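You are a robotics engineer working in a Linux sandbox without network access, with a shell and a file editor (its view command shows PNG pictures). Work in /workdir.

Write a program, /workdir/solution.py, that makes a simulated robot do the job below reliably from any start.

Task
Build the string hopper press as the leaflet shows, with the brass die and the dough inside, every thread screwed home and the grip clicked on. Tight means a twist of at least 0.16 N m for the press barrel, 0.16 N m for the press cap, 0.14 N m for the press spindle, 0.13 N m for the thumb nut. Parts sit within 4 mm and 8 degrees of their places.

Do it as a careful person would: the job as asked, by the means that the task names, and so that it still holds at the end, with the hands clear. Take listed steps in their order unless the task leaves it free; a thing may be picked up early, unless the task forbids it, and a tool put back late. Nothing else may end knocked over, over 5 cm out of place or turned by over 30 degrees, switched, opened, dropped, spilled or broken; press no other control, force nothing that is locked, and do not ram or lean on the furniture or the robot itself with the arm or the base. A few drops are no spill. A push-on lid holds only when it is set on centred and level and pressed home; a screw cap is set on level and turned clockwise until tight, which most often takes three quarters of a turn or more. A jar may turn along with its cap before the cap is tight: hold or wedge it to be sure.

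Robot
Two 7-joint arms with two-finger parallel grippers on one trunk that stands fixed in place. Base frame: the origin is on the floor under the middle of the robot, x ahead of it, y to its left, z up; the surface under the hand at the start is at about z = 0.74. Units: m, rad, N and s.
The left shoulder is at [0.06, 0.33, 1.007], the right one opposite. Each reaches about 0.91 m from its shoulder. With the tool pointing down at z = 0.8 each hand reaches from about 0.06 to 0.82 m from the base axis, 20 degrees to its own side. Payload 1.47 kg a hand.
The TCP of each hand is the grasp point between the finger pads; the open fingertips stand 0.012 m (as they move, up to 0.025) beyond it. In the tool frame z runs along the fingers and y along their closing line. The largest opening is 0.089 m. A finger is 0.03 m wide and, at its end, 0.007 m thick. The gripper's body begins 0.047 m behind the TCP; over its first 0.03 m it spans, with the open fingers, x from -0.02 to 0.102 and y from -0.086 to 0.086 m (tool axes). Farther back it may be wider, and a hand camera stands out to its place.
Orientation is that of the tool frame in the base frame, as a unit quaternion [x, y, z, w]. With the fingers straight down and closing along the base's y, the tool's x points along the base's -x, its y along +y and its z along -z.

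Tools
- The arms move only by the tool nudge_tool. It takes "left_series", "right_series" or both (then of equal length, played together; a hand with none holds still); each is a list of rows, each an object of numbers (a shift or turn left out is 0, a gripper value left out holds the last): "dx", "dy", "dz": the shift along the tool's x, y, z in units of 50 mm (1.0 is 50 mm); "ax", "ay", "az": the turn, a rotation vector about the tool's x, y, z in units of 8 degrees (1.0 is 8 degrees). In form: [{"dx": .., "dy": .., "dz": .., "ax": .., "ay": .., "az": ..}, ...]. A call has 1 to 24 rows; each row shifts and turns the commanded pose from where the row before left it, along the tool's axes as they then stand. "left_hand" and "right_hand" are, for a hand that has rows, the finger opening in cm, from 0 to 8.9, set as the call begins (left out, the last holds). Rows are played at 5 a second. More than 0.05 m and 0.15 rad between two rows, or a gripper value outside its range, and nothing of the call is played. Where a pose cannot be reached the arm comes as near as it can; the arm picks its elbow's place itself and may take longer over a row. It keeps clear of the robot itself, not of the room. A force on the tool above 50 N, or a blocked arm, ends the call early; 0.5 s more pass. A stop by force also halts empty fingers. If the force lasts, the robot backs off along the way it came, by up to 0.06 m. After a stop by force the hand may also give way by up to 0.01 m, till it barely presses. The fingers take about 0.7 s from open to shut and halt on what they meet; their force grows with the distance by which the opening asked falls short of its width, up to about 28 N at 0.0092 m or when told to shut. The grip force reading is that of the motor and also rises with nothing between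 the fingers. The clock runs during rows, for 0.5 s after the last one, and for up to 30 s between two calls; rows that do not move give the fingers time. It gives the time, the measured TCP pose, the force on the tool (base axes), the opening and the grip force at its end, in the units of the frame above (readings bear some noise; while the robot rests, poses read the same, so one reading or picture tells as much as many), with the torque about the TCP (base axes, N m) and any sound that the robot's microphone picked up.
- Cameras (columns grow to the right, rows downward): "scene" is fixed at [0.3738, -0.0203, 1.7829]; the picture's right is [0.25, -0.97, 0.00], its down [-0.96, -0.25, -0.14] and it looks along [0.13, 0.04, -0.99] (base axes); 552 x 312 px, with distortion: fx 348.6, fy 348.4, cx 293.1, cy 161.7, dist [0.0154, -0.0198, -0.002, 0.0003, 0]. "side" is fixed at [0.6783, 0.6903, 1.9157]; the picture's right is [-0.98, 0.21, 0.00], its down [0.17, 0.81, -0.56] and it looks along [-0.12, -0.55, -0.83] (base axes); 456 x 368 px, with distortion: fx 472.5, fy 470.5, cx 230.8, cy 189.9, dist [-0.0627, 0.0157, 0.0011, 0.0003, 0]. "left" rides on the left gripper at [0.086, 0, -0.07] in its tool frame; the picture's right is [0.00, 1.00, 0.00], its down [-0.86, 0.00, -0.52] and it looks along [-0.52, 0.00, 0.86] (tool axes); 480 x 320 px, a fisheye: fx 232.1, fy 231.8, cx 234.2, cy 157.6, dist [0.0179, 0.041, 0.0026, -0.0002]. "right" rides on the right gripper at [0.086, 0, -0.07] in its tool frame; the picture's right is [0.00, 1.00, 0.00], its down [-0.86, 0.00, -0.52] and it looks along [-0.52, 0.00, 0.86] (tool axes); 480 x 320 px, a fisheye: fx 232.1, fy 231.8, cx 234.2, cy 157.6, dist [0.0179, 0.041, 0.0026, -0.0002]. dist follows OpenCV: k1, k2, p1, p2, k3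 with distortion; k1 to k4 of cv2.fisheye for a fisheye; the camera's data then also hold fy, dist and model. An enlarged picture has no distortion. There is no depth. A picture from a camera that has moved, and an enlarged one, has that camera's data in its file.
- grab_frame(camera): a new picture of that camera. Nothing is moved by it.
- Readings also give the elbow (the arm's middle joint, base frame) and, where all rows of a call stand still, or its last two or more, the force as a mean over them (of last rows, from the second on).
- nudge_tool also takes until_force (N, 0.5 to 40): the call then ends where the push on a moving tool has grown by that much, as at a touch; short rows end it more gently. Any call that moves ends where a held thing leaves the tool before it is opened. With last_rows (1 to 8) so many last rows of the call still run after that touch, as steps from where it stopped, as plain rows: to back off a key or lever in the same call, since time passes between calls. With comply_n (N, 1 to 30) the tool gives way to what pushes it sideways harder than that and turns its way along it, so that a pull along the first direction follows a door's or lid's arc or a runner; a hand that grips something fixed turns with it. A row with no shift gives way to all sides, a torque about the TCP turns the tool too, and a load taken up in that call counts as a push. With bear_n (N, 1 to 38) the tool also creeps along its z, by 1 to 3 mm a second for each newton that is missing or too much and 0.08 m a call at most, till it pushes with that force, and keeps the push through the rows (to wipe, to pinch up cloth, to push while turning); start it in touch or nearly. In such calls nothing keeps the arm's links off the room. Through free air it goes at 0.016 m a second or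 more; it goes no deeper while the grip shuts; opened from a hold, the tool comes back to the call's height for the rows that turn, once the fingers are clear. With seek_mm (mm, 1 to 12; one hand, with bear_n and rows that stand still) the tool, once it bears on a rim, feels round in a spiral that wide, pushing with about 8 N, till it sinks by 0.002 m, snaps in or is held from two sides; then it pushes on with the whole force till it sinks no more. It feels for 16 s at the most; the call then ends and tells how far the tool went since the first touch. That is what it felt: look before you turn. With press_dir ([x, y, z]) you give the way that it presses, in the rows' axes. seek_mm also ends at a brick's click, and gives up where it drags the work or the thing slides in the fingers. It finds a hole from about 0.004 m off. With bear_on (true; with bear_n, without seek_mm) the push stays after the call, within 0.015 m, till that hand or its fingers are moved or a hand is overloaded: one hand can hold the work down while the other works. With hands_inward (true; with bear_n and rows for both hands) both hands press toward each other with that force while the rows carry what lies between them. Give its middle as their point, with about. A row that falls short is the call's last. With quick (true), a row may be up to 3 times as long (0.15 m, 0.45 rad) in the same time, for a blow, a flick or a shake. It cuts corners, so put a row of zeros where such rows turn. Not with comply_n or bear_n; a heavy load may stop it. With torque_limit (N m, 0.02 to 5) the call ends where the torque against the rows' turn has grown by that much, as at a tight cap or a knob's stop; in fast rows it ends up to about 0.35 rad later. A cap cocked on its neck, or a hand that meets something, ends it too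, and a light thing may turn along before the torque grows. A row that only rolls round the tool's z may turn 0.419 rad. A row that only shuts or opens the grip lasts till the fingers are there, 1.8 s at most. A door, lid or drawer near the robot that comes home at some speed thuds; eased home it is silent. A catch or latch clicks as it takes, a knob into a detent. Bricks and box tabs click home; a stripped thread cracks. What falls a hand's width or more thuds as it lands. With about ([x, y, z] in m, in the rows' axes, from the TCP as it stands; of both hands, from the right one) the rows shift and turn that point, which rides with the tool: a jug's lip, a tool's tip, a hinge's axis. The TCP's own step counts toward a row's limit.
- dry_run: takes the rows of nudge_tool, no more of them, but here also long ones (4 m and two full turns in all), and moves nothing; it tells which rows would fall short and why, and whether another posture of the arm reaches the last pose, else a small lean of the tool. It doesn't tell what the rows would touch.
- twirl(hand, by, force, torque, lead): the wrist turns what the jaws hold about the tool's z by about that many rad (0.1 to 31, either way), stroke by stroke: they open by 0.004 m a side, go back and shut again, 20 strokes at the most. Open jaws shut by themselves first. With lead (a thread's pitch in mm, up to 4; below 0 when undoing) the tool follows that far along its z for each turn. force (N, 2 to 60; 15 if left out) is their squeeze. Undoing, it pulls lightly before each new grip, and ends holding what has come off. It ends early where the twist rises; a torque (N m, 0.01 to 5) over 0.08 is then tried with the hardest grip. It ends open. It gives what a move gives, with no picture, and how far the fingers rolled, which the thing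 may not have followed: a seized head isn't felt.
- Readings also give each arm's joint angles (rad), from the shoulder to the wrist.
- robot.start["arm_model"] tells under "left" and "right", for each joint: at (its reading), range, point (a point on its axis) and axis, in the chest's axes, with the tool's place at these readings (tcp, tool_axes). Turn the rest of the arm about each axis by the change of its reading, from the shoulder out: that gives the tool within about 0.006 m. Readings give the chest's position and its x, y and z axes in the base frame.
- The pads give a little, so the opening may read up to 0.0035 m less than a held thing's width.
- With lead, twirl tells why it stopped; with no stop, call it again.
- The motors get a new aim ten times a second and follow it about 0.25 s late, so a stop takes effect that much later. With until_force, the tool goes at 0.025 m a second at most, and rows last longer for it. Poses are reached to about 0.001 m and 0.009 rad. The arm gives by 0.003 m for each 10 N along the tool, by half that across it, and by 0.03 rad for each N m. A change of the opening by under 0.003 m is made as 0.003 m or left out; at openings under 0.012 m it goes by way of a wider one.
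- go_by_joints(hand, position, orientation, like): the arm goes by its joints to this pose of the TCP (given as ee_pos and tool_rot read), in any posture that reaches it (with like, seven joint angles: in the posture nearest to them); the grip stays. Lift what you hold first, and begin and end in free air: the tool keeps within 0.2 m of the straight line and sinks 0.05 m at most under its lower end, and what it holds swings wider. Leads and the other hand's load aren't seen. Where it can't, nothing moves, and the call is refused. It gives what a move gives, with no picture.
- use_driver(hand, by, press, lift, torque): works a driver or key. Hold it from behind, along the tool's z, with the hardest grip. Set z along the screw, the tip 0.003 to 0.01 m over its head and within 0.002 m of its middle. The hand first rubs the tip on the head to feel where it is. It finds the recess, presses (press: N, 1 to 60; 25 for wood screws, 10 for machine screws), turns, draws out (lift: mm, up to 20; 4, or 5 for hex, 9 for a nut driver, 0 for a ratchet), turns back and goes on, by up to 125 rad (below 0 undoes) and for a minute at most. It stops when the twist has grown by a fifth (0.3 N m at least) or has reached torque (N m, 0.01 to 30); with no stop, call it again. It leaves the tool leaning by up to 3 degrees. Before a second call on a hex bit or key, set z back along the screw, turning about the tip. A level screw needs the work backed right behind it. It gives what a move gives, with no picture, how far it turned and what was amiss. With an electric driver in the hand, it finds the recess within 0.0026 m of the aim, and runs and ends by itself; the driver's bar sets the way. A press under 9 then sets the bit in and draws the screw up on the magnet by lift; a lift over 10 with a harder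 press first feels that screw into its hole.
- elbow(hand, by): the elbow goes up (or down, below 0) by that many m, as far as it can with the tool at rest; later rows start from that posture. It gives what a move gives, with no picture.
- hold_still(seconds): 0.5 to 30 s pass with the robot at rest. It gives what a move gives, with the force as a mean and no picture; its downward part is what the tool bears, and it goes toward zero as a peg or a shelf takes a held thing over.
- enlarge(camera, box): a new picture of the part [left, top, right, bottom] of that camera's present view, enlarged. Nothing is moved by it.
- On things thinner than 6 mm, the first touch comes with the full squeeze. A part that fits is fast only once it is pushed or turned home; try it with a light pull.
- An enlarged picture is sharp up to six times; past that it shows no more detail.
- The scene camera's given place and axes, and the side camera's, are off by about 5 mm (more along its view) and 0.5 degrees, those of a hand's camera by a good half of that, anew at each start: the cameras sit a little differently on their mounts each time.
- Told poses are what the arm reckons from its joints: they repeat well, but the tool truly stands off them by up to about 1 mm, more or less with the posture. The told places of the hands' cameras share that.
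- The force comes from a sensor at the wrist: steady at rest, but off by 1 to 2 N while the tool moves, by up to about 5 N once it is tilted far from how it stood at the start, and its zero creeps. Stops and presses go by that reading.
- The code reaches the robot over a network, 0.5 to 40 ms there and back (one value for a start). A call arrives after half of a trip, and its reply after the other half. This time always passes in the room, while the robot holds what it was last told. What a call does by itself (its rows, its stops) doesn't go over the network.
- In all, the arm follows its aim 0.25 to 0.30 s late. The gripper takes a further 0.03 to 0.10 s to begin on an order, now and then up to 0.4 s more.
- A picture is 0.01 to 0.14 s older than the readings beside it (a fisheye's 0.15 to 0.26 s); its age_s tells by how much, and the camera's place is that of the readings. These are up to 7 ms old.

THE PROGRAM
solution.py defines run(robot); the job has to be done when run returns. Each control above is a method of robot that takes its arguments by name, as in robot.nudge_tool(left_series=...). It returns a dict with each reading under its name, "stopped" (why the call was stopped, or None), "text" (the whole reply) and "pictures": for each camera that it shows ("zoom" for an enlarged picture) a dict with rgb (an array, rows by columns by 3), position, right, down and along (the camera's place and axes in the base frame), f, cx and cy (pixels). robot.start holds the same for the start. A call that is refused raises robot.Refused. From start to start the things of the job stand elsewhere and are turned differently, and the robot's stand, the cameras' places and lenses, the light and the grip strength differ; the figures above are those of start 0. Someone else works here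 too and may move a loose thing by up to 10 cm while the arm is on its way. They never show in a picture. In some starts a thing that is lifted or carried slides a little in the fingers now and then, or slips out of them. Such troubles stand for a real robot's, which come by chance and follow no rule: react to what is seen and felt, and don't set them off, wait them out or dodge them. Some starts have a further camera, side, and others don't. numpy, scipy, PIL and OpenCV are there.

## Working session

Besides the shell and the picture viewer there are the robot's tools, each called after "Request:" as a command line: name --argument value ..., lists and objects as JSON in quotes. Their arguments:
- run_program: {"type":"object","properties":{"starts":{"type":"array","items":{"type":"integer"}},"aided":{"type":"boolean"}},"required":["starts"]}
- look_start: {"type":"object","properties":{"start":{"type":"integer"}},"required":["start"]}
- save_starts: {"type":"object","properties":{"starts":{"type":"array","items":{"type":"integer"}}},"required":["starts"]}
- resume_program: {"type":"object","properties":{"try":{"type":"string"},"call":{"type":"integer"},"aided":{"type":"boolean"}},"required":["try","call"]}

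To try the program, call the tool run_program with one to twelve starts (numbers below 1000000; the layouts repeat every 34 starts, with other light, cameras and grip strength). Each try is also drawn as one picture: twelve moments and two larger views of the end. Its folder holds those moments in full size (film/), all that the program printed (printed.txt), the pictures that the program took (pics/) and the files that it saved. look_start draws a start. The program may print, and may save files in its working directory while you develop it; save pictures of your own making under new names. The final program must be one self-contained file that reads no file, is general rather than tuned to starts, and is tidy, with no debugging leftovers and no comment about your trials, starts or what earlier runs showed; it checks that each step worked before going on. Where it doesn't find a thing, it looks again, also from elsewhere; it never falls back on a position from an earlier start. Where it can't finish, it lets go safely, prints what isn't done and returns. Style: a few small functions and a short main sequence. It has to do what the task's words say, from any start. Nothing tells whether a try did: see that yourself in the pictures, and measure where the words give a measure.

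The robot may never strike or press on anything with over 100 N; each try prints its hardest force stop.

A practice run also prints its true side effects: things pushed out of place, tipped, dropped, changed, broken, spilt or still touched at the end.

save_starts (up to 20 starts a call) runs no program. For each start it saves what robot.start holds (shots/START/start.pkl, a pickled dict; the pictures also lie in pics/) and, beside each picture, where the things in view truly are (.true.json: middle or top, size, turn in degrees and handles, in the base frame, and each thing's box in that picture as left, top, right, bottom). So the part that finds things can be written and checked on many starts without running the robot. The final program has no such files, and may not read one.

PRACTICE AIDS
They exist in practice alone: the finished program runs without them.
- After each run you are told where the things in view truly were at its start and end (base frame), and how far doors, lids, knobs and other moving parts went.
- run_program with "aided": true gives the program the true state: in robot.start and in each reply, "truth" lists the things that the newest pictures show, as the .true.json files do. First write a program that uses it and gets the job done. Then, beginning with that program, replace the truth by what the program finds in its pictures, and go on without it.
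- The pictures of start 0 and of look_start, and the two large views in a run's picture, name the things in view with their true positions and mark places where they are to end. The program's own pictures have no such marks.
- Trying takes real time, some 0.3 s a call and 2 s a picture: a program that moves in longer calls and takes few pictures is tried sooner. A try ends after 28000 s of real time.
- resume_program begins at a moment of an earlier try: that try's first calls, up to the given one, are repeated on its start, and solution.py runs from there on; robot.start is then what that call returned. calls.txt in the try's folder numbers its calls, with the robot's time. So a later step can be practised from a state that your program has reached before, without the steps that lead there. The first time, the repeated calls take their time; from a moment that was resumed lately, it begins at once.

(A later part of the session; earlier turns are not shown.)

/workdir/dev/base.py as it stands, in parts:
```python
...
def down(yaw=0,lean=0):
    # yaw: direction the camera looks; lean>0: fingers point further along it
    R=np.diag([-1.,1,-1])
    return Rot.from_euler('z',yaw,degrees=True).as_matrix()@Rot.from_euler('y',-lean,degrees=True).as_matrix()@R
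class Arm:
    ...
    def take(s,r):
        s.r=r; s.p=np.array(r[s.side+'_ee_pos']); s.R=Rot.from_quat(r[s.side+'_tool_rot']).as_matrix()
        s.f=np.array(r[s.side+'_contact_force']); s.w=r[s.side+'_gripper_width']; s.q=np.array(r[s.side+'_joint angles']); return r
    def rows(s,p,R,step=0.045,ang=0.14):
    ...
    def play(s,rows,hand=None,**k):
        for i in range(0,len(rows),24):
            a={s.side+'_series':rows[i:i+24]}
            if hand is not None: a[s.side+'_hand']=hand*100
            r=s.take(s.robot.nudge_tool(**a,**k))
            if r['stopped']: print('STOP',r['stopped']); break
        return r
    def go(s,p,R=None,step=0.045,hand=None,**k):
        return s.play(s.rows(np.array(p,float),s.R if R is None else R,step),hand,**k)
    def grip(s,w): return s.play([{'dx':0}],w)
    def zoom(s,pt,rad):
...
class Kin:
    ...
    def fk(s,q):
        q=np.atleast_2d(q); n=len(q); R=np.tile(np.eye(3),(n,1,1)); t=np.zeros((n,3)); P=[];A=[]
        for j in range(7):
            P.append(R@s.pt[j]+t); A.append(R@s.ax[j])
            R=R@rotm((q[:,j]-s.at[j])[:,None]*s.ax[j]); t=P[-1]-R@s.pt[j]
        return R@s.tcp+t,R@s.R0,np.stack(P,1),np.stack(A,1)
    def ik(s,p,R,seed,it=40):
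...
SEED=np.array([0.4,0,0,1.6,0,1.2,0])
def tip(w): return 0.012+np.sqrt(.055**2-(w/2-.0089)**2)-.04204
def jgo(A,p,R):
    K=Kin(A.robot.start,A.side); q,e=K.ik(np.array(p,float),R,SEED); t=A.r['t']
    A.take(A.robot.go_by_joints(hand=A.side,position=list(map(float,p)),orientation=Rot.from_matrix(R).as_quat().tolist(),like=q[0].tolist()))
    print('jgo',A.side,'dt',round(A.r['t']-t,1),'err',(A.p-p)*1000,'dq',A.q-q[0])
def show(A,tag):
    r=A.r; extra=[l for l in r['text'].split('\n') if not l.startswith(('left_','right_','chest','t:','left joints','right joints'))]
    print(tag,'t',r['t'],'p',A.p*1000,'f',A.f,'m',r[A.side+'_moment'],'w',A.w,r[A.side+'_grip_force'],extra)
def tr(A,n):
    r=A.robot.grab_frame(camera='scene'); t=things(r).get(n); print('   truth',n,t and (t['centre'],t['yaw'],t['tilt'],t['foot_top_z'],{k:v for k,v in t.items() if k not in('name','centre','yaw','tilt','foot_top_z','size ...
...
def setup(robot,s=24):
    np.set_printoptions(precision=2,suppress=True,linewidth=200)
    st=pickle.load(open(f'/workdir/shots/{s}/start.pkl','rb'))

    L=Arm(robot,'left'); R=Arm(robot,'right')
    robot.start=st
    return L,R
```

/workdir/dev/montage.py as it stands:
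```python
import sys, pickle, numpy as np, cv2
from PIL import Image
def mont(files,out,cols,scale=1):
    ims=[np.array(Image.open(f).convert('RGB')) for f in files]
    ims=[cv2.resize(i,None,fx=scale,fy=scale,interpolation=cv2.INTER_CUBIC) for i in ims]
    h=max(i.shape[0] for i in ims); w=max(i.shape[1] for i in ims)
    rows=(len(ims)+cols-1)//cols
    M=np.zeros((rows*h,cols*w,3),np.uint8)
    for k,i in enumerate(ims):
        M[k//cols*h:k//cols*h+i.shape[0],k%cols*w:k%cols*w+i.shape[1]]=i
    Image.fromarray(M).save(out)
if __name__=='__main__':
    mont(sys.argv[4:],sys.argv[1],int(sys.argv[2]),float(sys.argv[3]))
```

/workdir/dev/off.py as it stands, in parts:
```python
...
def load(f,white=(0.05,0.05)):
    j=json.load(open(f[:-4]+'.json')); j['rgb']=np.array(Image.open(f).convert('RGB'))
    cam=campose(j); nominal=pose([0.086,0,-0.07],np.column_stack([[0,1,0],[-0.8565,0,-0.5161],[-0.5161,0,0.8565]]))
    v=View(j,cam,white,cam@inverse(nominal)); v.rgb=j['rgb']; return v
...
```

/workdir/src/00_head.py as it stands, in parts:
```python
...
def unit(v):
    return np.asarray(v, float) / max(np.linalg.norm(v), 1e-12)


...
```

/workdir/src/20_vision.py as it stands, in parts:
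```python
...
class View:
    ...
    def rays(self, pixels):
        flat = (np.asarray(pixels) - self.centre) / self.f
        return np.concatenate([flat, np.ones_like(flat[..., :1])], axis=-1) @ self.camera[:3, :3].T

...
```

```bash
cd /workdir; python dev/montage.py dev/m.png 4 0.8 runs/012_start24/pics/*zoom.png; ls runs/012_start24/pics; tail -1 runs/012_start24/calls.txt
```

```text
147_scene.json
147_scene.png
151_zoom.json
151_zoom.png
154_zoom.json
154_zoom.png
158_zoom.json
158_zoom.png
161_zoom.json
161_zoom.png
164_zoom.json
164_zoom.png
167_zoom.json
167_zoom.png
170_zoom.json
170_zoom.png
173_zoom.json
173_zoom.png
148 338.9 s go_by_joints
```

View /workdir/dev/m.png

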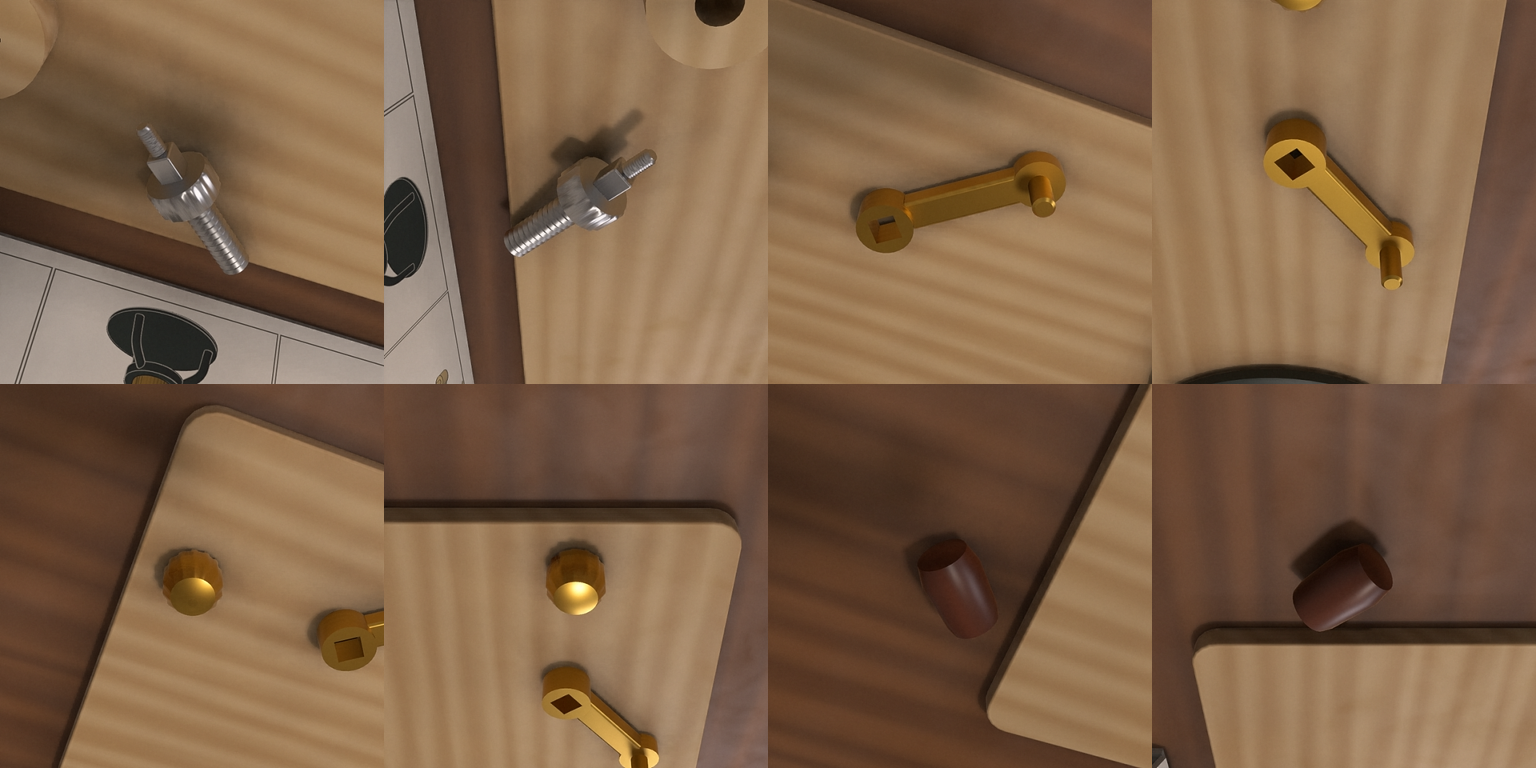

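```bash
cd /workdir; cat > dev/e6.py <<'EOF'
exec(open('/workdir/dev/off.py').read())
fs=sorted(glob.glob('runs/012_start24/pics/*zoom.png')); V=[load(f) for f in fs]
def tri(a,pa,b,pb):
    A=np.zeros((3,3));B=np.zeros(3)
    for k,p in ((a,pa),(b,pb)):
        p=(np.array(p)-[k%4*384,k//4*384])/0.8; d=unit(V[k].rays(p)); M=np.eye(3)-np.outer(d,d); A+=M; B+=M@V[k].eye
    return np.linalg.solve(A,B)
print('thread',tri(0,(238,268),1,(511,246)),'stud',tri(0,(146,130),1,(651,156)))
print('hub',tri(2,(886,229),3,(1294,164)),'pin',tri(2,(1044,208),3,(1392,284)))
print('nut',tri(4,(198,595),5,(576,598)))
print('grip top',tri(6,(941,554),7,(1378,566)),'bottom',tri(6,(976,627),7,(1308,612)))
EOF
python dev/e6.py
```

```text
thread [ 0.7615 -0.0361  0.7607] stud [ 0.7115 -0.0896  0.7723]
hub [ 0.5273 -0.2093  0.7656] pin [ 0.4933 -0.1639  0.7781]
nut [ 0.5229 -0.2732  0.768 ]
grip top [ 0.6883 -0.339   0.7567] bottom [ 0.7134 -0.3166  0.7563]
```

```bash
cd /workdir; cat dev/base.py > solution.py; cat >> solution.py <<'EOF'
def un(v): v=np.array(v,float); return v/np.linalg.norm(v)
def run(robot):
    L,R=setup(robot); S=np.array([0.5455,0.003,0])
    a=un([-0.050,-0.0535,0.0116]); C=np.array([0.735,-0.064,0.7625])+a*0.0065; C[2]=0.7625
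    Rm=down(47,20); p=C+Rm[:,2]*(0.005-tip(0.025))
    jgo(R,p+[0,0,0.1],Rm); R.grip(0.045); R.go(p+[0,0,0.02]); R.go(p,until_force=5); R.grip(0); show(R,'spindle')
    Cl=Rm.T@(C-R.p); Cl[1]=0; al=Rm.T@a
    R.go(R.p+[0,0,0.1],step=0.02); show(R,'lift'); R.play([{'dx':0}]); R.zoom(R.p+Rm@Cl,0.05)
    lean=np.degrees(np.arccos(-al[2])); print(lean,al,Cl); Rm=down(50,lean); print(Rm@al)
    goal=lambda z:np.array([S[0],S[1],z+0.0445])-Rm@Cl
    jgo(R,[0.55,-0.2,1.02],Rm); jgo(R,goal(0.96),Rm); R.play([{'dx':0}]); R.zoom([S[0],S[1],0.95],0.06); tr(R,'press spindle')
    R.go(goal(0.944)); R.go(goal(0.90),until_force=4); show(R,'touch'); tr(R,'press spindle')
    R.play([{'dx':0}]*3,bear_n=8,seek_mm=4,press_dir=list(Rm.T@[0,0,-1.])); show(R,'seek'); tr(R,'press spindle')
    R.play([{'dx':0}]); R.zoom([S[0],S[1],0.95],0.06)
    R.grip(0.05); R.go(R.p-Rm[:,2]*0.05); tr(R,'press spindle'); R.play([{'dx':0}]); R.zoom([S[0],S[1],0.95],0.06)
    R.go(R.p+[0,0,0.06]); 
EOF
```

```text
(no output)
```

Request:
resume_program --try "012_start24" --call 148 --aided true

```text
start 24: the program ran to its end; ended at 381 s after 26 calls; force stops 0; side effects: none; picture: runs/013_start24/film.png
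truly, at the start (base frame, m): press stand middle [0.601, 0.0, 0.796], turned 95.0 degrees; brass die middle [0.523, 0.138, 0.757], turned 90.0 degrees; rice dough roll middle [0.743, 0.255, 0.772], turned -71.0 degrees; press piston middle [0.599, 0.221, 0.76], turned -37.0 degrees; press crank middle [0.511, -0.187, 0.762], turned 126.0 degrees; press barrel middle [0.698, 0.143, 0.792], turned 90.0 degrees; press cap middle [0.71, -0.199, 0.767], turned 60.0 degrees; press spindle middle [0.736, -0.064, 0.762], turned -11.0 degrees; thumb nut middle [0.524, -0.275, 0.759], turned 65.0 degrees; crank grip middle [0.699, -0.328, 0.751], turned 135.0 degrees; steel star die middle [0.523, 0.238, 0.757], turned 90.0 degrees; beech board middle [0.613, 0.003, 0.757], turned -90.0 degrees
truly, at the end (base frame, m): press stand middle [0.545, 0.003, 0.796], turned 99.0 degrees; press crank middle [0.51, -0.187, 0.762], turned 126.0 degrees; press barrel middle [0.545, 0.003, 0.873], turned 95.0 degrees; press cap middle [0.545, 0.003, 0.92], turned 63.0 degrees; press spindle middle [0.707, 0.168, 0.762], turned -9.0 degrees; thumb nut middle [0.522, -0.275, 0.759], turned 65.0 degrees; crank grip middle [0.699, -0.328, 0.751], turned 135.0 degrees; beech board middle [0.611, 0.003, 0.757], turned -90.0 degrees; steel star die middle [0.522, 0.238, 0.757], turned 90.0 degrees; string hopper press leaflet middle [0.884, -0.004, 0.873], turned -91.0 degrees
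jgo right dt 5.0 err [ 0.41 -0.35 -0.05] dq [ 0.01  0.   -0.01 -0.    0.01  0.   -0.  ]
spindle t 348.6 p [726.1 -73.6 781.1] f [0.6 0.  0.2] m [0.02, 0.07, 0.04] w 0.0244 28.2 []
lift t 350.2 p [725.4 -73.3 880.5] f [ 0.6 -0.2 -0.7] m [0.01, 0.1, 0.05] w 0.0244 28.6 []
60.99854679582686 [ 0.87  0.   -0.48] [0.   0.   0.02]
[-0.55 -0.65 -0.53]
jgo right dt 2.4 err [-0.2 -0.7  0.4] dq [ 0.04 -0.   -0.04 -0.   -0.01 -0.01  0.01]
jgo right dt 1.4 err [0.28 0.1  0.04] dq [-0.05 -0.    0.05  0.   -0.02  0.    0.01]
   truth press spindle ([0.549, 0.008, 1.008], -98.0, 121, [0.975, 1.041], {})
STOP stopped in row 1 (right hand): the force on the tool changed by as much as was asked; the commanded pose now lies on the row's line, as far along as the tool got
touch t 358.8 p [534.6 -10.  960.1] f [ 1.4 -0.6 -0.4] m [-0.03, 0.19, 0.25] w 0.0244 28.1 ["stopped in row 1 (right hand): the force on the tool changed by as much as was asked; the commanded pose now lies on the row's line, as far along as the tool got"]
   truth press spindle ([0.549, 0.008, 0.954], -97.0, 120, [0.922, 0.986], {})
seek t 376.0 p [534.2  -8.6 957.8] f [-5.7 -4.8  9.9] m [-0.07, 0.2, 0.23] w 0.0244 28.3 ['the right tool went since the first touch: [-0.0004, 0.0012, -0.0016]']
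   truth press spindle ([0.55, 0.008, 0.952], -98.0, 114, [0.923, 0.981], {})
   truth press spindle ([0.707, 0.168, 0.762], -9.0, 80, [0.741, 0.783], {})
```

```bash
cd /workdir; python dev/montage.py dev/m.png 4 0.8 runs/013_start24/pics/*zoom.png; tail -1 runs/013_start24/calls.txt; grep -c . runs/013_start24/printed.txt
```

```text
174 381.1 s nudge_tool
14
```

View /workdir/dev/m.png

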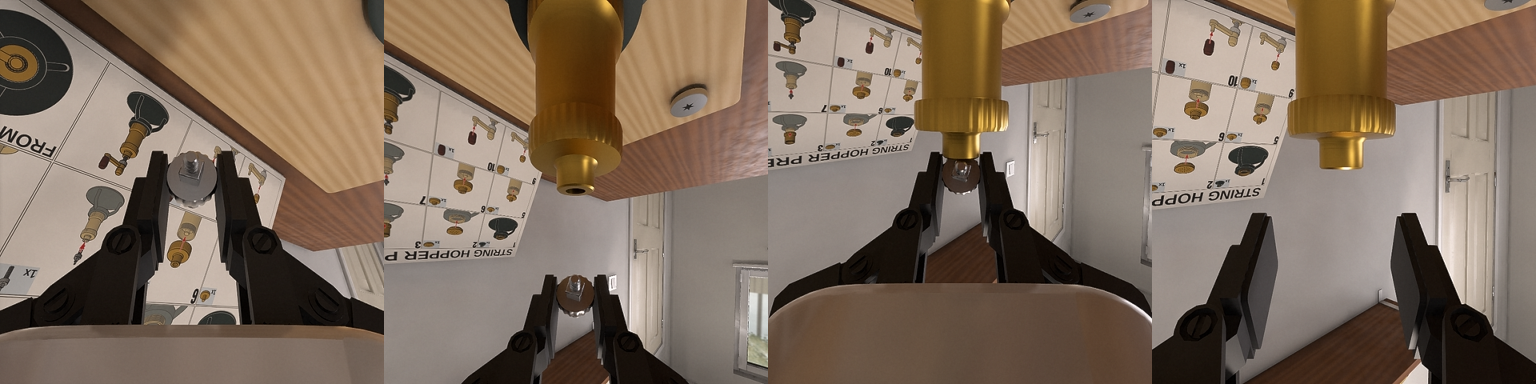

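```bash
cd /workdir; sed -i 's/Rm=down(50,lean)/Rm=down(230,-lean)/' solution.py; grep -n "down(230" solution.py
```

```text
99:    lean=np.degrees(np.arccos(-al[2])); print(lean,al,Cl); Rm=down(230,-lean); print(Rm@al)
```

Request:
resume_program --try "012_start24" --call 148 --aided true

```text
start 24: the program crashed; ended at 351 s after 9 calls; force stops 0; side effects: press spindle is still touched; picture: runs/014_start24/film.png
truly, at the start (base frame, m): press stand middle [0.601, 0.0, 0.796], turned 95.0 degrees; brass die middle [0.523, 0.138, 0.757], turned 90.0 degrees; rice dough roll middle [0.743, 0.255, 0.772], turned -71.0 degrees; press piston middle [0.599, 0.221, 0.76], turned -37.0 degrees; press crank middle [0.511, -0.187, 0.762], turned 126.0 degrees; press barrel middle [0.698, 0.143, 0.792], turned 90.0 degrees; press cap middle [0.71, -0.199, 0.767], turned 60.0 degrees; press spindle middle [0.736, -0.064, 0.762], turned -11.0 degrees; thumb nut middle [0.524, -0.275, 0.759], turned 65.0 degrees; crank grip middle [0.699, -0.328, 0.751], turned 135.0 degrees; steel star die middle [0.523, 0.238, 0.757], turned 90.0 degrees; beech board middle [0.613, 0.003, 0.757], turned -90.0 degrees
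truly, at the end (base frame, m): press stand middle [0.545, 0.003, 0.796], turned 99.0 degrees; press crank middle [0.51, -0.187, 0.762], turned 126.0 degrees; press barrel middle [0.545, 0.003, 0.873], turned 95.0 degrees; press cap middle [0.545, 0.003, 0.92], turned 63.0 degrees; press spindle middle [0.734, -0.064, 0.861], turned -15.0 degrees; thumb nut middle [0.522, -0.275, 0.759], turned 65.0 degrees; crank grip middle [0.699, -0.328, 0.751], turned 135.0 degrees; string hopper press leaflet middle [0.884, -0.004, 0.873], turned -91.0 degrees; beech board middle [0.611, 0.003, 0.757], turned -90.0 degrees; steel star die middle [0.522, 0.238, 0.757], turned 90.0 degrees
jgo right dt 5.0 err [ 0.41 -0.35 -0.05] dq [ 0.01  0.   -0.01 -0.    0.01  0.   -0.  ]
spindle t 348.6 p [726.1 -73.6 781.1] f [0.6 0.  0.2] m [0.02, 0.07, 0.04] w 0.0244 28.2 []
lift t 350.2 p [725.4 -73.3 880.5] f [ 0.6 -0.2 -0.7] m [0.01, 0.1, 0.05] w 0.0244 28.6 []
60.99854679582686 [ 0.87  0.   -0.48] [0.   0.   0.02]
[ 0. -0.  1.]
Traceback (most recent call last):
  File "solution.py", line 101, in run
    jgo(R,[0.55,-0.2,1.02],Rm); jgo(R,goal(0.96),Rm); R.play([{'dx':0}]); R.zoom([S[0],S[1],0.95],0.06); tr(R,'press spindle')
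    ~~~^^^^^^^^^^^^^^^^^^^^^^^
  File "solution.py", line 76, in jgo
    A.take(A.robot.go_by_joints(hand=A.side,position=list(map(float,p)),orientation=Rot.from_matrix(R).as_quat().tolist(),like=q[0].tolist()))
           ~~~~~~~~~~~~~~~~~~~~^^^^^^^^^^^^^^^^^^^^^^^^^^^^^^^^^^^^^^^^^^^^^^^^^^^^^^^^^^^^^^^^^^^^^^^^^^^^^^^^^^^^^^^^^^^^^^^^^^^^^^^^^^^^^^
Refused: it found no way there; nothing moved
```

```bash
cd /workdir; python dev/montage.py dev/m.png 4 0.8 runs/014_start24/pics/*zoom.png; tail -1 runs/014_start24/calls.txt
```

```text
156 350.9 s enlarge
```

View /workdir/dev/m.png

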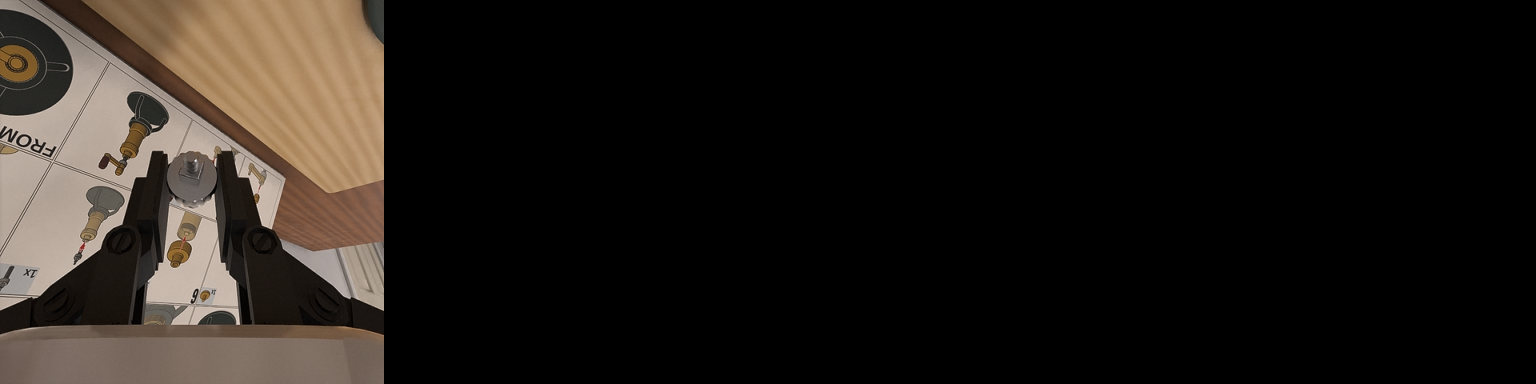

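```bash
cd /workdir; cat > dev/e7.py <<'EOF'
exec(open('/workdir/dev/base.py').read())
np.set_printoptions(precision=2,suppress=True,linewidth=200)
st=pickle.load(open('/workdir/shots/24/start.pkl','rb')); K=Kin(st,'right')
print(K.lim.T, K.pt)
q0,e0=K.ik(np.array([.7254,-.0733,.8805]),down(47,20),SEED)
for p,R in (([0.55,-0.2,1.02],down(230,-61)),([0.54,0,1.02],down(230,-61)),([0.54,0,1.02],down(260,-61)),([0.54,0,1.02],down(200,-61))):
    q1,e1=K.ik(np.array(p),R,SEED); print(q0,e0,q1,e1)
    P=K.fk(q0+(q1-q0)*np.linspace(0,1,6)[:,None]); print(P[0].T); print('elbow',P[2][-1,3],'wrist',P[2][-1,5])
EOF
python dev/e7.py
```

```text
[[-3.05 -2.02 -3.05 -0.05 -3.05 -1.66 -3.05]
 [ 3.05  2.06  3.05  3.16  3.05  3.11  3.05]] [[ 0.06 -0.33  1.01]
 [ 0.06 -0.33  1.01]
 [-0.   -0.46  1.26]
 [ 0.04 -0.43  1.29]
 [ 0.3  -0.21  1.35]
 [ 0.3  -0.21  1.35]
 [ 0.36 -0.16  1.25]]
[[0.33 0.71 0.   1.38 0.24 0.75 2.5 ]] [0.] [[ 0.08 -0.23 -0.02  2.43  1.51  0.68 -1.97]] [0.]
[[ 0.73  0.69  0.66  0.63  0.59  0.55]
 [-0.07 -0.09 -0.12 -0.14 -0.17 -0.2 ]
 [ 0.88  0.92  0.96  0.99  1.01  1.02]]
elbow [ 0.05 -0.33  1.3 ] wrist [ 0.37 -0.31  1.17]
[[0.33 0.71 0.   1.38 0.24 0.75 2.5 ]] [0.] [[ 0.64 -0.02 -0.01  2.19  1.94  0.22 -2.07]] [0.]
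[[ 0.73  0.69  0.66  0.63  0.59  0.54]
 [-0.07 -0.02  0.02  0.03  0.02  0.  ]
 [ 0.88  0.93  0.98  1.01  1.02  1.02]]
elbow [ 0.1 -0.3  1.3] wrist [ 0.36 -0.11  1.17]
[[0.33 0.71 0.   1.38 0.24 0.75 2.5 ]] [0.] [[ 0.37  0.08 -0.    2.09  1.38  0.87 -1.96]] [0.]
[[ 0.73  0.69  0.65  0.61  0.57  0.54]
 [-0.07 -0.05 -0.04 -0.02 -0.01 -0.  ]
 [ 0.88  0.91  0.93  0.96  0.99  1.02]]
elbow [ 0.13 -0.3   1.29] wrist [ 0.44 -0.19  1.16]
[[0.33 0.71 0.   1.38 0.24 0.75 2.5 ]] [0.] [[-1.32 -1.28  1.23  2.18 -1.16 -0.96  2.12]] [0.]
[[ 0.73  0.77  0.68  0.54  0.5   0.54]
 [-0.07 -0.17 -0.2  -0.08  0.05  0.  ]
 [ 0.88  1.16  1.4   1.49  1.33  1.02]]
elbow [ 0.04 -0.05  1.11] wrist [ 0.38 -0.13  1.17]
```

```bash
cd /workdir; cat dev/base.py > solution.py; cat >> solution.py <<'EOF'
def run(robot):
    L,R=setup(robot); S=np.array([0.5455,0.003,0]); K=Kin(robot.start,'right')
    print(R.q)
    def tryj(p,Rm,like=True):
        q,e=K.ik(np.array(p,float),Rm,SEED); t=R.r['t']
        try:
            R.take(robot.go_by_joints(hand='right',position=list(map(float,p)),orientation=Rot.from_matrix(Rm).as_quat().tolist(),**({'like':q[0].tolist()} if like else {}))); print('ok',p,R.q,q,R.r['t']-t); return True
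        except robot.Refused as x: print('refused',p,q,e,x)
    r=robot.dry_run(right_series=R.rows(np.array([0.55,-0.2,1.02]),down(230,-61),step=0.1,ang=0.3)); print(r['text'][-600:])
    tryj([0.725,-0.073,0.95],down(47,20))
    tryj([0.55,-0.2,1.02],down(230,-61))
    tryj([0.55,-0.2,1.02],down(230,-61),False)
    tryj([0.55,-0.2,1.02],down(47,20))
    tryj([0.55,-0.2,1.02],down(230,-61))
    tryj([0.55,-0.2,1.02],down(230,0))
    tryj([0.55,-0.2,1.02],down(230,-30))
    tryj([0.55,-0.2,1.02],down(230,-61))
    tryj([0.54,0,1.05],down(250,-61))
EOF
```

```text
(no output)
```

Request:
resume_program --try "014_start24" --call 156 --aided true

```text
start 24: the program ran to its end; ended at 367 s after 10 calls; force stops 0; side effects: press spindle is still touched; picture: runs/015_start24/film.png
truly, at the start (base frame, m): press stand middle [0.601, 0.0, 0.796], turned 95.0 degrees; brass die middle [0.523, 0.138, 0.757], turned 90.0 degrees; rice dough roll middle [0.743, 0.255, 0.772], turned -71.0 degrees; press piston middle [0.599, 0.221, 0.76], turned -37.0 degrees; press crank middle [0.511, -0.187, 0.762], turned 126.0 degrees; press barrel middle [0.698, 0.143, 0.792], turned 90.0 degrees; press cap middle [0.71, -0.199, 0.767], turned 60.0 degrees; press spindle middle [0.736, -0.064, 0.762], turned -11.0 degrees; thumb nut middle [0.524, -0.275, 0.759], turned 65.0 degrees; crank grip middle [0.699, -0.328, 0.751], turned 135.0 degrees; steel star die middle [0.523, 0.238, 0.757], turned 90.0 degrees; beech board middle [0.613, 0.003, 0.757], turned -90.0 degrees
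truly, at the end (base frame, m): press stand middle [0.545, 0.003, 0.796], turned 99.0 degrees; press piston middle [0.545, 0.003, 0.904], turned -38.0 degrees; press crank middle [0.51, -0.187, 0.762], turned 126.0 degrees; press barrel middle [0.545, 0.003, 0.873], turned 95.0 degrees; press cap middle [0.545, 0.003, 0.92], turned 63.0 degrees; press spindle middle [0.546, 0.018, 1.035], turned -128.0 degrees; thumb nut middle [0.522, -0.275, 0.759], turned 65.0 degrees; crank grip middle [0.699, -0.328, 0.751], turned 135.0 degrees; beech board middle [0.611, 0.003, 0.757], turned -90.0 degrees; steel star die middle [0.522, 0.238, 0.757], turned 90.0 degrees; string hopper press leaflet middle [0.884, -0.004, 0.873], turned -91.0 degrees
[ 0.35  0.71 -0.03  1.38  0.26  0.75  2.49]
right hand would fall short: row 6, 7, 8, 9, 10, 11 (row 6: joint 7 at its end (1 is at the shoulder); short by 0.02 m and 0.244 rad; another posture of the arm reaches the last pose)
ok [0.725, -0.073, 0.95] [ 0.36  0.65 -0.05  1.29  0.24  0.91  2.52] [[ 0.33  0.64 -0.    1.29  0.21  0.91  2.54]] 1.0
refused [0.55, -0.2, 1.02] [[ 0.08 -0.23 -0.02  2.43  1.51  0.68 -1.97]] [0.] it found no way there; nothing moved
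refused [0.55, -0.2, 1.02] [[ 0.08 -0.23 -0.02  2.43  1.51  0.68 -1.97]] [0.] it found no way there; nothing moved
ok [0.55, -0.2, 1.02] [ 0.23 -0.1  -0.04  2.1   0.26  0.88  2.37] [[ 0.19 -0.11 -0.    2.1   0.27  0.88  2.36]] 1.8000000000000114
ok [0.55, -0.2, 1.02] [ 0.11 -0.23 -0.04  2.43  1.51  0.67 -1.96] [[ 0.08 -0.23 -0.02  2.43  1.51  0.68 -1.97]] 5.600000000000023
ok [0.55, -0.2, 1.02] [ 0.24  0.1   0.02  1.77 -0.    1.27 -0.61] [[ 0.26  0.1  -0.    1.77  0.    1.27 -0.61]] 2.6999999999999886
ok [0.55, -0.2, 1.02] [ 0.2  -0.17 -0.05  2.22  0.5   0.74 -1.03] [[ 0.15 -0.17 -0.    2.22  0.51  0.75 -1.04]] 1.3999999999999773
ok [0.55, -0.2, 1.02] [ 0.12 -0.23 -0.04  2.43  1.51  0.67 -1.97] [[ 0.08 -0.23 -0.02  2.43  1.51  0.68 -1.97]] 1.8000000000000114
ok [0.54, 0, 1.05] [ 0.29 -0.03  0.15  2.15  1.43  0.67 -1.84] [[ 0.44 -0.03 -0.    2.15  1.43  0.67 -1.84]] 1.3000000000000114
```

```bash
cd /workdir; tail -1 runs/015_start24/calls.txt
cat dev/base.py > solution.py; cat >> solution.py <<'EOF'
def run(robot):
    L,R=setup(robot); S=np.array([0.5455,0.003,0]); Rm=down(250,-61); Cl=np.array([0,0,0.0188])
    goal=lambda z:np.array([S[0],S[1],z+0.0445])-Rm@Cl
    R.go(goal(0.96),Rm); R.play([{'dx':0}]); R.zoom([S[0],S[1],0.95],0.06); tr(R,'press spindle')
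    R.go(goal(0.944),Rm); R.go(goal(0.90),Rm,until_force=4); show(R,'touch'); tr(R,'press spindle')
    R.play([{'dx':0}]*3,bear_n=8,seek_mm=4,press_dir=list(Rm.T@[0,0,-1.])); show(R,'seek'); tr(R,'press spindle')
    R.play([{'dx':0}]); R.zoom([S[0],S[1],0.95],0.06)
    R.grip(0.05); R.go(R.p-Rm[:,2]*0.05); tr(R,'press spindle'); R.play([{'dx':0}]); R.zoom([S[0],S[1],0.95],0.06)
    R.go(R.p+[0,0,0.06]); 
EOF
```

```text
164 366.5 s go_by_joints
```

Request:
resume_program --try "015_start24" --call 164 --aided true

```text
start 24: the program ran to its end; ended at 384 s after 17 calls; force stops 0; side effects: none; picture: runs/016_start24/film.png
truly, at the start (base frame, m): press stand middle [0.601, 0.0, 0.796], turned 95.0 degrees; brass die middle [0.523, 0.138, 0.757], turned 90.0 degrees; rice dough roll middle [0.743, 0.255, 0.772], turned -71.0 degrees; press piston middle [0.599, 0.221, 0.76], turned -37.0 degrees; press crank middle [0.511, -0.187, 0.762], turned 126.0 degrees; press barrel middle [0.698, 0.143, 0.792], turned 90.0 degrees; press cap middle [0.71, -0.199, 0.767], turned 60.0 degrees; press spindle middle [0.736, -0.064, 0.762], turned -11.0 degrees; thumb nut middle [0.524, -0.275, 0.759], turned 65.0 degrees; crank grip middle [0.699, -0.328, 0.751], turned 135.0 degrees; steel star die middle [0.523, 0.238, 0.757], turned 90.0 degrees; beech board middle [0.613, 0.003, 0.757], turned -90.0 degrees
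truly, at the end (base frame, m): press stand middle [0.546, 0.003, 0.796], turned 99.0 degrees; press crank middle [0.51, -0.187, 0.762], turned 126.0 degrees; press barrel middle [0.546, 0.003, 0.873], turned 95.0 degrees; press cap middle [0.546, 0.003, 0.92], turned 63.0 degrees; press spindle middle [0.546, 0.003, 0.965], turned -123.0 degrees; thumb nut middle [0.522, -0.275, 0.759], turned 65.0 degrees; crank grip middle [0.699, -0.328, 0.751], turned 135.0 degrees; beech board middle [0.611, 0.003, 0.757], turned -90.0 degrees; steel star die middle [0.522, 0.238, 0.757], turned 90.0 degrees; string hopper press leaflet middle [0.884, -0.004, 0.873], turned -91.0 degrees
   truth press spindle ([0.546, 0.007, 0.997], -126.0, 2, [0.959, 1.035], {})
STOP stopped in row 1 (right hand): the force on the tool changed by as much as was asked; the commanded pose now lies on the row's line, as far along as the tool got
touch t 371.2 p [540.3 -13.1 991.2] f [ 1.7 -1.   0.8] m [-0.03, 0.16, 0.27] w 0.024 28.1 ["stopped in row 1 (right hand): the force on the tool changed by as much as was asked; the commanded pose now lies on the row's line, as far along as the tool got"]
   truth press spindle ([0.547, 0.005, 0.975], -126.0, 2, [0.937, 1.013], {})
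STOP stopped in row 3 (right hand): it sank and bears again, or is held from two sides; the commanded pose is now the measured one
seek t 379.5 p [540.2 -14.8 980.2] f [1.1 0.  0.8] m [-0.03, 0.18, 0.31] w 0.024 27.9 ['the right tool went since the first touch: [-0.0003, -0.0017, -0.0109]', 'stopped in row 3 (right hand): it sank and bears again, or is held from two sides; the commanded pose is now the measured one']
   truth press spindle ([0.546, 0.003, 0.965], -123.0, 0, [0.927, 1.002], {})
   truth press spindle ([0.546, 0.003, 0.965], -123.0, 0, [0.927, 1.002], {})
```

```bash
cd /workdir; python dev/montage.py dev/m.png 4 0.9 runs/016_start24/pics/*zoom.png; tail -1 runs/016_start24/calls.txt
```

```text
181 383.8 s nudge_tool
```

View /workdir/dev/m.png

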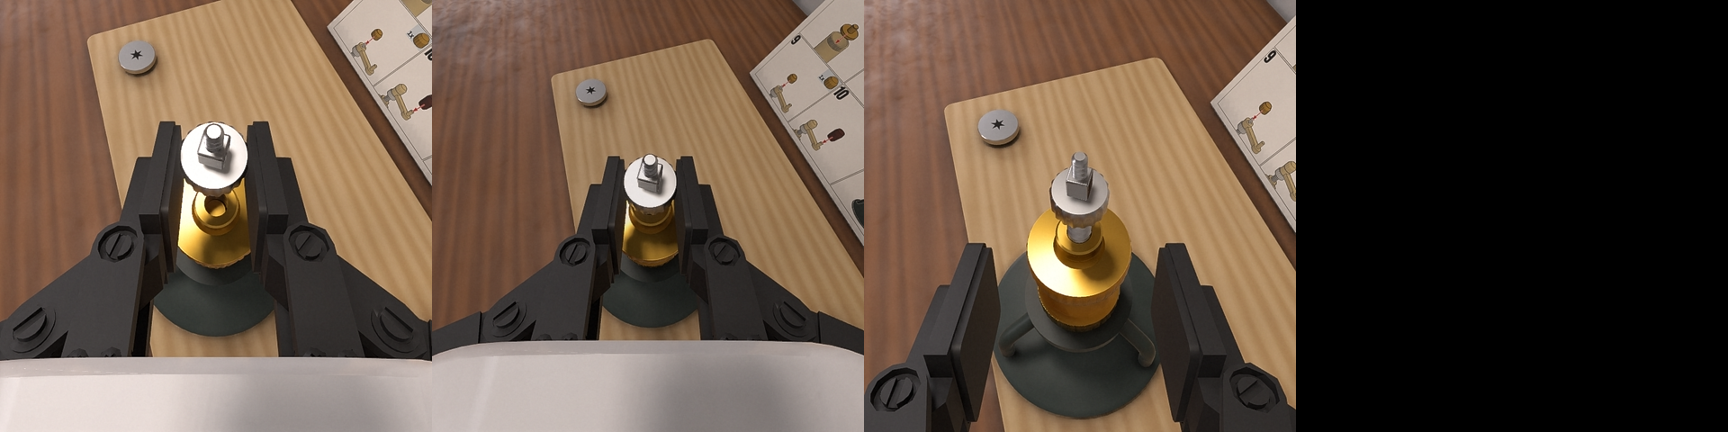

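```bash
cd /workdir
cat dev/base.py > solution.py; cat >> solution.py <<'EOF'
def run(robot):
    L,R=setup(robot); S=np.array([0.5457,0.003,0]); Rm=down(-90)
    jgo(R,[S[0],S[1],1.06],Rm); R.grip(0.04); R.go([S[0],S[1],0.966+tip(0.025)],Rm)
    for i in range(8):
        R.take(robot.twirl(hand='right',by=12,force=20,torque=0.2,lead=2)); show(R,'twirl'); t=tr(R,'press spindle')
        if 'stopped' in R.r['text']: break
    R.go(R.p+[0,0,0.06]); R.play([{'dx':0}]); R.zoom([S[0],S[1],0.97],0.04)
    z0=t['foot_top_z'][0]; yaw=t['yaw']
    c=tr(R,'press crank'); h=np.array(c['centre'])-0.0283*np.array([np.cos(np.radians(c['yaw'])),np.sin(np.radians(c['yaw'])),0])
    jgo(R,[0.53,-0.2,1.04],down(c['yaw']+180)); R.go([h[0],h[1],0.80],down(c['yaw']+180)); R.go([h[0],h[1],0.7525+tip(0.021)],down(c['yaw']+180)); R.grip(0); show(R,'crank')
    R.go(R.p+[0,0,0.1],step=0.02); R.play([{'dx':0}]); R.zoom(R.p,0.05); c=tr(R,'press crank')
    off=R.p[2]-c['foot_top_z'][0]
    y=(yaw+135)%90-135; Rm=down(y)
    R.go([h[0],h[1],1.05]); jgo(R,[S[0],S[1],z0+0.09+off],Rm); R.play([{'dx':0}]); R.zoom([S[0],S[1],0.99],0.04); tr(R,'press crank')
    R.go([S[0],S[1],z0+0.045+off],Rm,until_force=4); show(R,'touch'); tr(R,'press crank'); R.play([{'dx':0}]); R.zoom([S[0],S[1],0.99],0.04)
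EOF
```

```text
(no output)
```

Request:
resume_program --try "016_start24" --call 181 --aided true

```text
start 24: the program ran to its end; ended at 510 s after 30 calls; force stops 0; side effects: press crank is still touched; picture: runs/017_start24/film.png
truly, at the start (base frame, m): press stand middle [0.601, 0.0, 0.796], turned 95.0 degrees; brass die middle [0.523, 0.138, 0.757], turned 90.0 degrees; rice dough roll middle [0.743, 0.255, 0.772], turned -71.0 degrees; press piston middle [0.599, 0.221, 0.76], turned -37.0 degrees; press crank middle [0.511, -0.187, 0.762], turned 126.0 degrees; press barrel middle [0.698, 0.143, 0.792], turned 90.0 degrees; press cap middle [0.71, -0.199, 0.767], turned 60.0 degrees; press spindle middle [0.736, -0.064, 0.762], turned -11.0 degrees; thumb nut middle [0.524, -0.275, 0.759], turned 65.0 degrees; crank grip middle [0.699, -0.328, 0.751], turned 135.0 degrees; steel star die middle [0.523, 0.238, 0.757], turned 90.0 degrees; beech board middle [0.613, 0.003, 0.757], turned -90.0 degrees
truly, at the end (base frame, m): press stand middle [0.546, 0.003, 0.796], turned 99.0 degrees; press crank middle [0.562, 0.027, 0.978], turned 57.0 degrees; press barrel middle [0.546, 0.003, 0.873], turned 95.0 degrees; press cap middle [0.546, 0.003, 0.92], turned 63.0 degrees; press spindle middle [0.546, 0.003, 0.953], turned -122.0 degrees; thumb nut middle [0.522, -0.275, 0.759], turned 65.0 degrees; crank grip middle [0.699, -0.328, 0.751], turned 135.0 degrees; beech board middle [0.611, 0.003, 0.757], turned -90.0 degrees; steel star die middle [0.522, 0.238, 0.757], turned 90.0 degrees; string hopper press leaflet middle [0.884, -0.004, 0.873], turned -91.0 degrees
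jgo right dt 2.3 err [0.6 0.3 0.6] dq [ 0.01  0.01 -0.01 -0.01  0.    0.   -0.  ]
twirl t 429.0 p [545.3   2.9 985.2] f [ 0.1 -0.2  0.2] m [0.02, 0.03, 0.03] w 0.038 0.0 ['fingers rolled: 12.008', 'strokes: 5']
   truth press spindle ([0.546, 0.003, 0.959], -90.0, 0, [0.921, 0.997], {})
twirl t 477.5 p [545.5   2.5 979.7] f [0.  0.  0.1] m [-0.02, 0.0, 0.03] w 0.038 0.0 ['fingers rolled: 12.008', 'strokes: 5']
   truth press spindle ([0.546, 0.003, 0.953], -59.0, 0, [0.915, 0.991], {})
twirl t 491.0 p [545.2   2.7 979.8] f [ 0.  -0.2  0.2] m [0.02, 0.02, 0.03] w 0.0376 0.0 ['fingers rolled: 0.716', 'strokes: 2', 'stopped: the twist at the wrist rose to the torque asked for']
   truth press spindle ([0.546, 0.003, 0.953], -122.0, 0, [0.915, 0.99], {})
   truth press crank ([0.51, -0.187, 0.762], 126.0, 0, [0.75, 0.774], {})
jgo right dt 4.1 err [ 0.3 -0.6  0.3] dq [-0.09  0.    0.09 -0.   -0.    0.    0.  ]
crank t 500.2 p [ 526.3 -210.6  776.6] f [ 0.2 -0.3  0.3] m [0.01, 0.05, 0.03] w 0.0208 27.7 []
   truth press crank ([0.509, -0.186, 0.862], 126.0, 0, [0.85, 0.874], {})
jgo right dt 2.5 err [0.4 0.5 0.6] dq [-0. -0.  0.  0. -0. -0. -0.]
   truth press crank ([0.561, 0.028, 1.016], 58.0, 4, [1.001, 1.03], {})
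STOP stopped in row 2 (right hand): the force on the tool changed by as much as was asked; the commanded pose now lies on the row's line, as far along as the tool got
touch t 509.5 p [545.7   2.4 994.1] f [-0.3 -0.3  0.3] m [-0.02, 0.03, 0.04] w 0.0208 27.4 ["stopped in row 2 (right hand): the force on the tool changed by as much as was asked; the commanded pose now lies on the row's line, as far along as the tool got"]
   truth press crank ([0.562, 0.027, 0.978], 57.0, 3, [0.964, 0.992], {})
```

```bash
cd /workdir; python dev/montage.py dev/m.png 4 0.9 runs/017_start24/pics/*zoom.png; tail -22 runs/017_start24/calls.txt
```

```text
190 491.0 s grab_frame
191 491.9 s nudge_tool
192 492.7 s nudge_tool
193 492.7 s enlarge
194 492.7 s grab_frame
195 496.8 s go_by_joints
196 498.5 s nudge_tool
197 499.3 s nudge_tool
198 500.2 s nudge_tool
199 501.7 s nudge_tool
200 502.5 s nudge_tool
201 502.5 s enlarge
202 502.5 s grab_frame
203 503.8 s nudge_tool
204 506.3 s go_by_joints
205 507.0 s nudge_tool
206 507.0 s enlarge
207 507.1 s grab_frame
208 509.5 s nudge_tool
209 509.5 s grab_frame
210 510.2 s nudge_tool
211 510.3 s enlarge
```

View /workdir/dev/m.png

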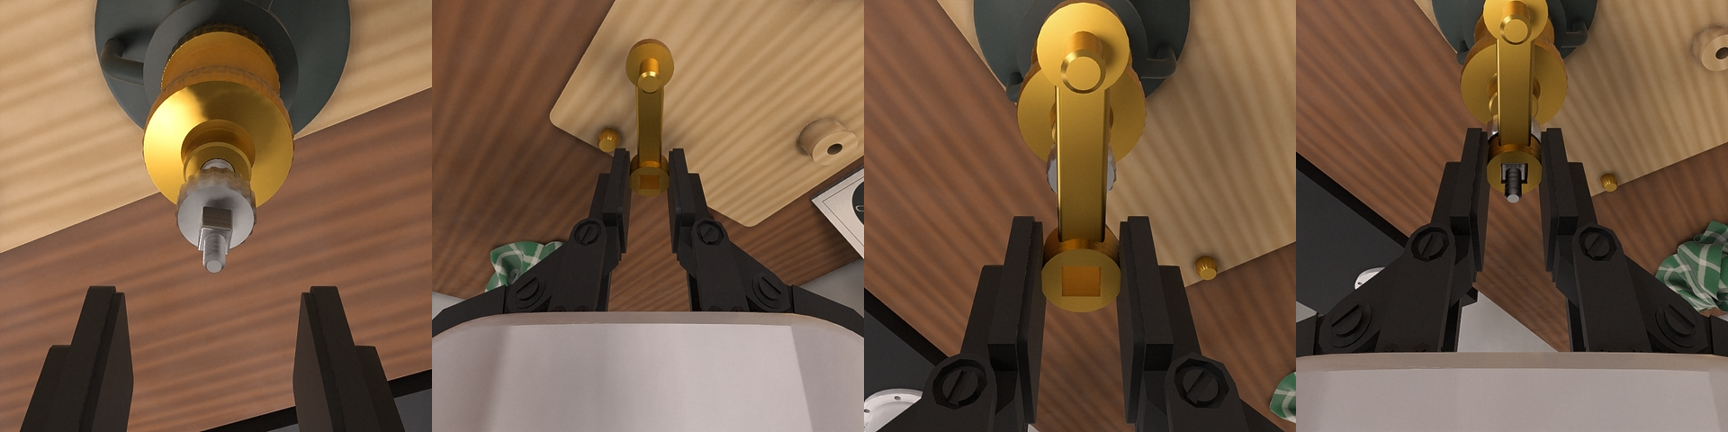

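```bash
cd /workdir
cat dev/base.py > solution.py; cat >> solution.py <<'EOF'
def run(robot):
    L,R=setup(robot); S=np.array([0.5457,0.003,0]); 
    R.grip(0.04); R.go(R.p+[0,0,0.06]); tr(R,'press crank'); R.play([{'dx':0}]); R.zoom([S[0],S[1],0.98],0.04)
    Rm=down(-90); D=np.array([0.522,-0.275,0.75])
    jgo(R,[D[0],D[1],1.03],Rm); R.go(D+[0,0,0.06],Rm); R.go(D+[0,0,0.003+tip(0.021)],Rm); R.grip(0); show(R,'nut'); off=R.p[2]-0.75
    R.go([D[0],D[1],1.05]); R.play([{'dx':0}]); R.zoom(R.p-[0,0,0.02],0.03); jgo(R,[S[0],S[1],0.997+off],Rm); tr(R,'thumb nut')
    R.go([S[0],S[1],0.97+off],Rm,until_force=3); show(R,'touch'); tr(R,'thumb nut')
    R.play([{'dx':0}]*3,bear_n=5,seek_mm=3); show(R,'seek'); tr(R,'thumb nut')
    R.grip(0.035); tr(R,'thumb nut'); R.play([{'dx':0}]); R.zoom([S[0],S[1],0.99],0.03)
    for i in range(8):
        R.take(robot.twirl(hand='right',by=12,force=20,torque=0.17,lead=1)); show(R,'twirl'); t=tr(R,'thumb nut')
        if 'stopped' in R.r['text']: break
    R.go(R.p+[0,0,0.06]); R.play([{'dx':0}]); R.zoom([S[0],S[1],0.98],0.04); tr(R,'press crank'); tr(R,'press spindle')
EOF
```

```text
(no output)
```

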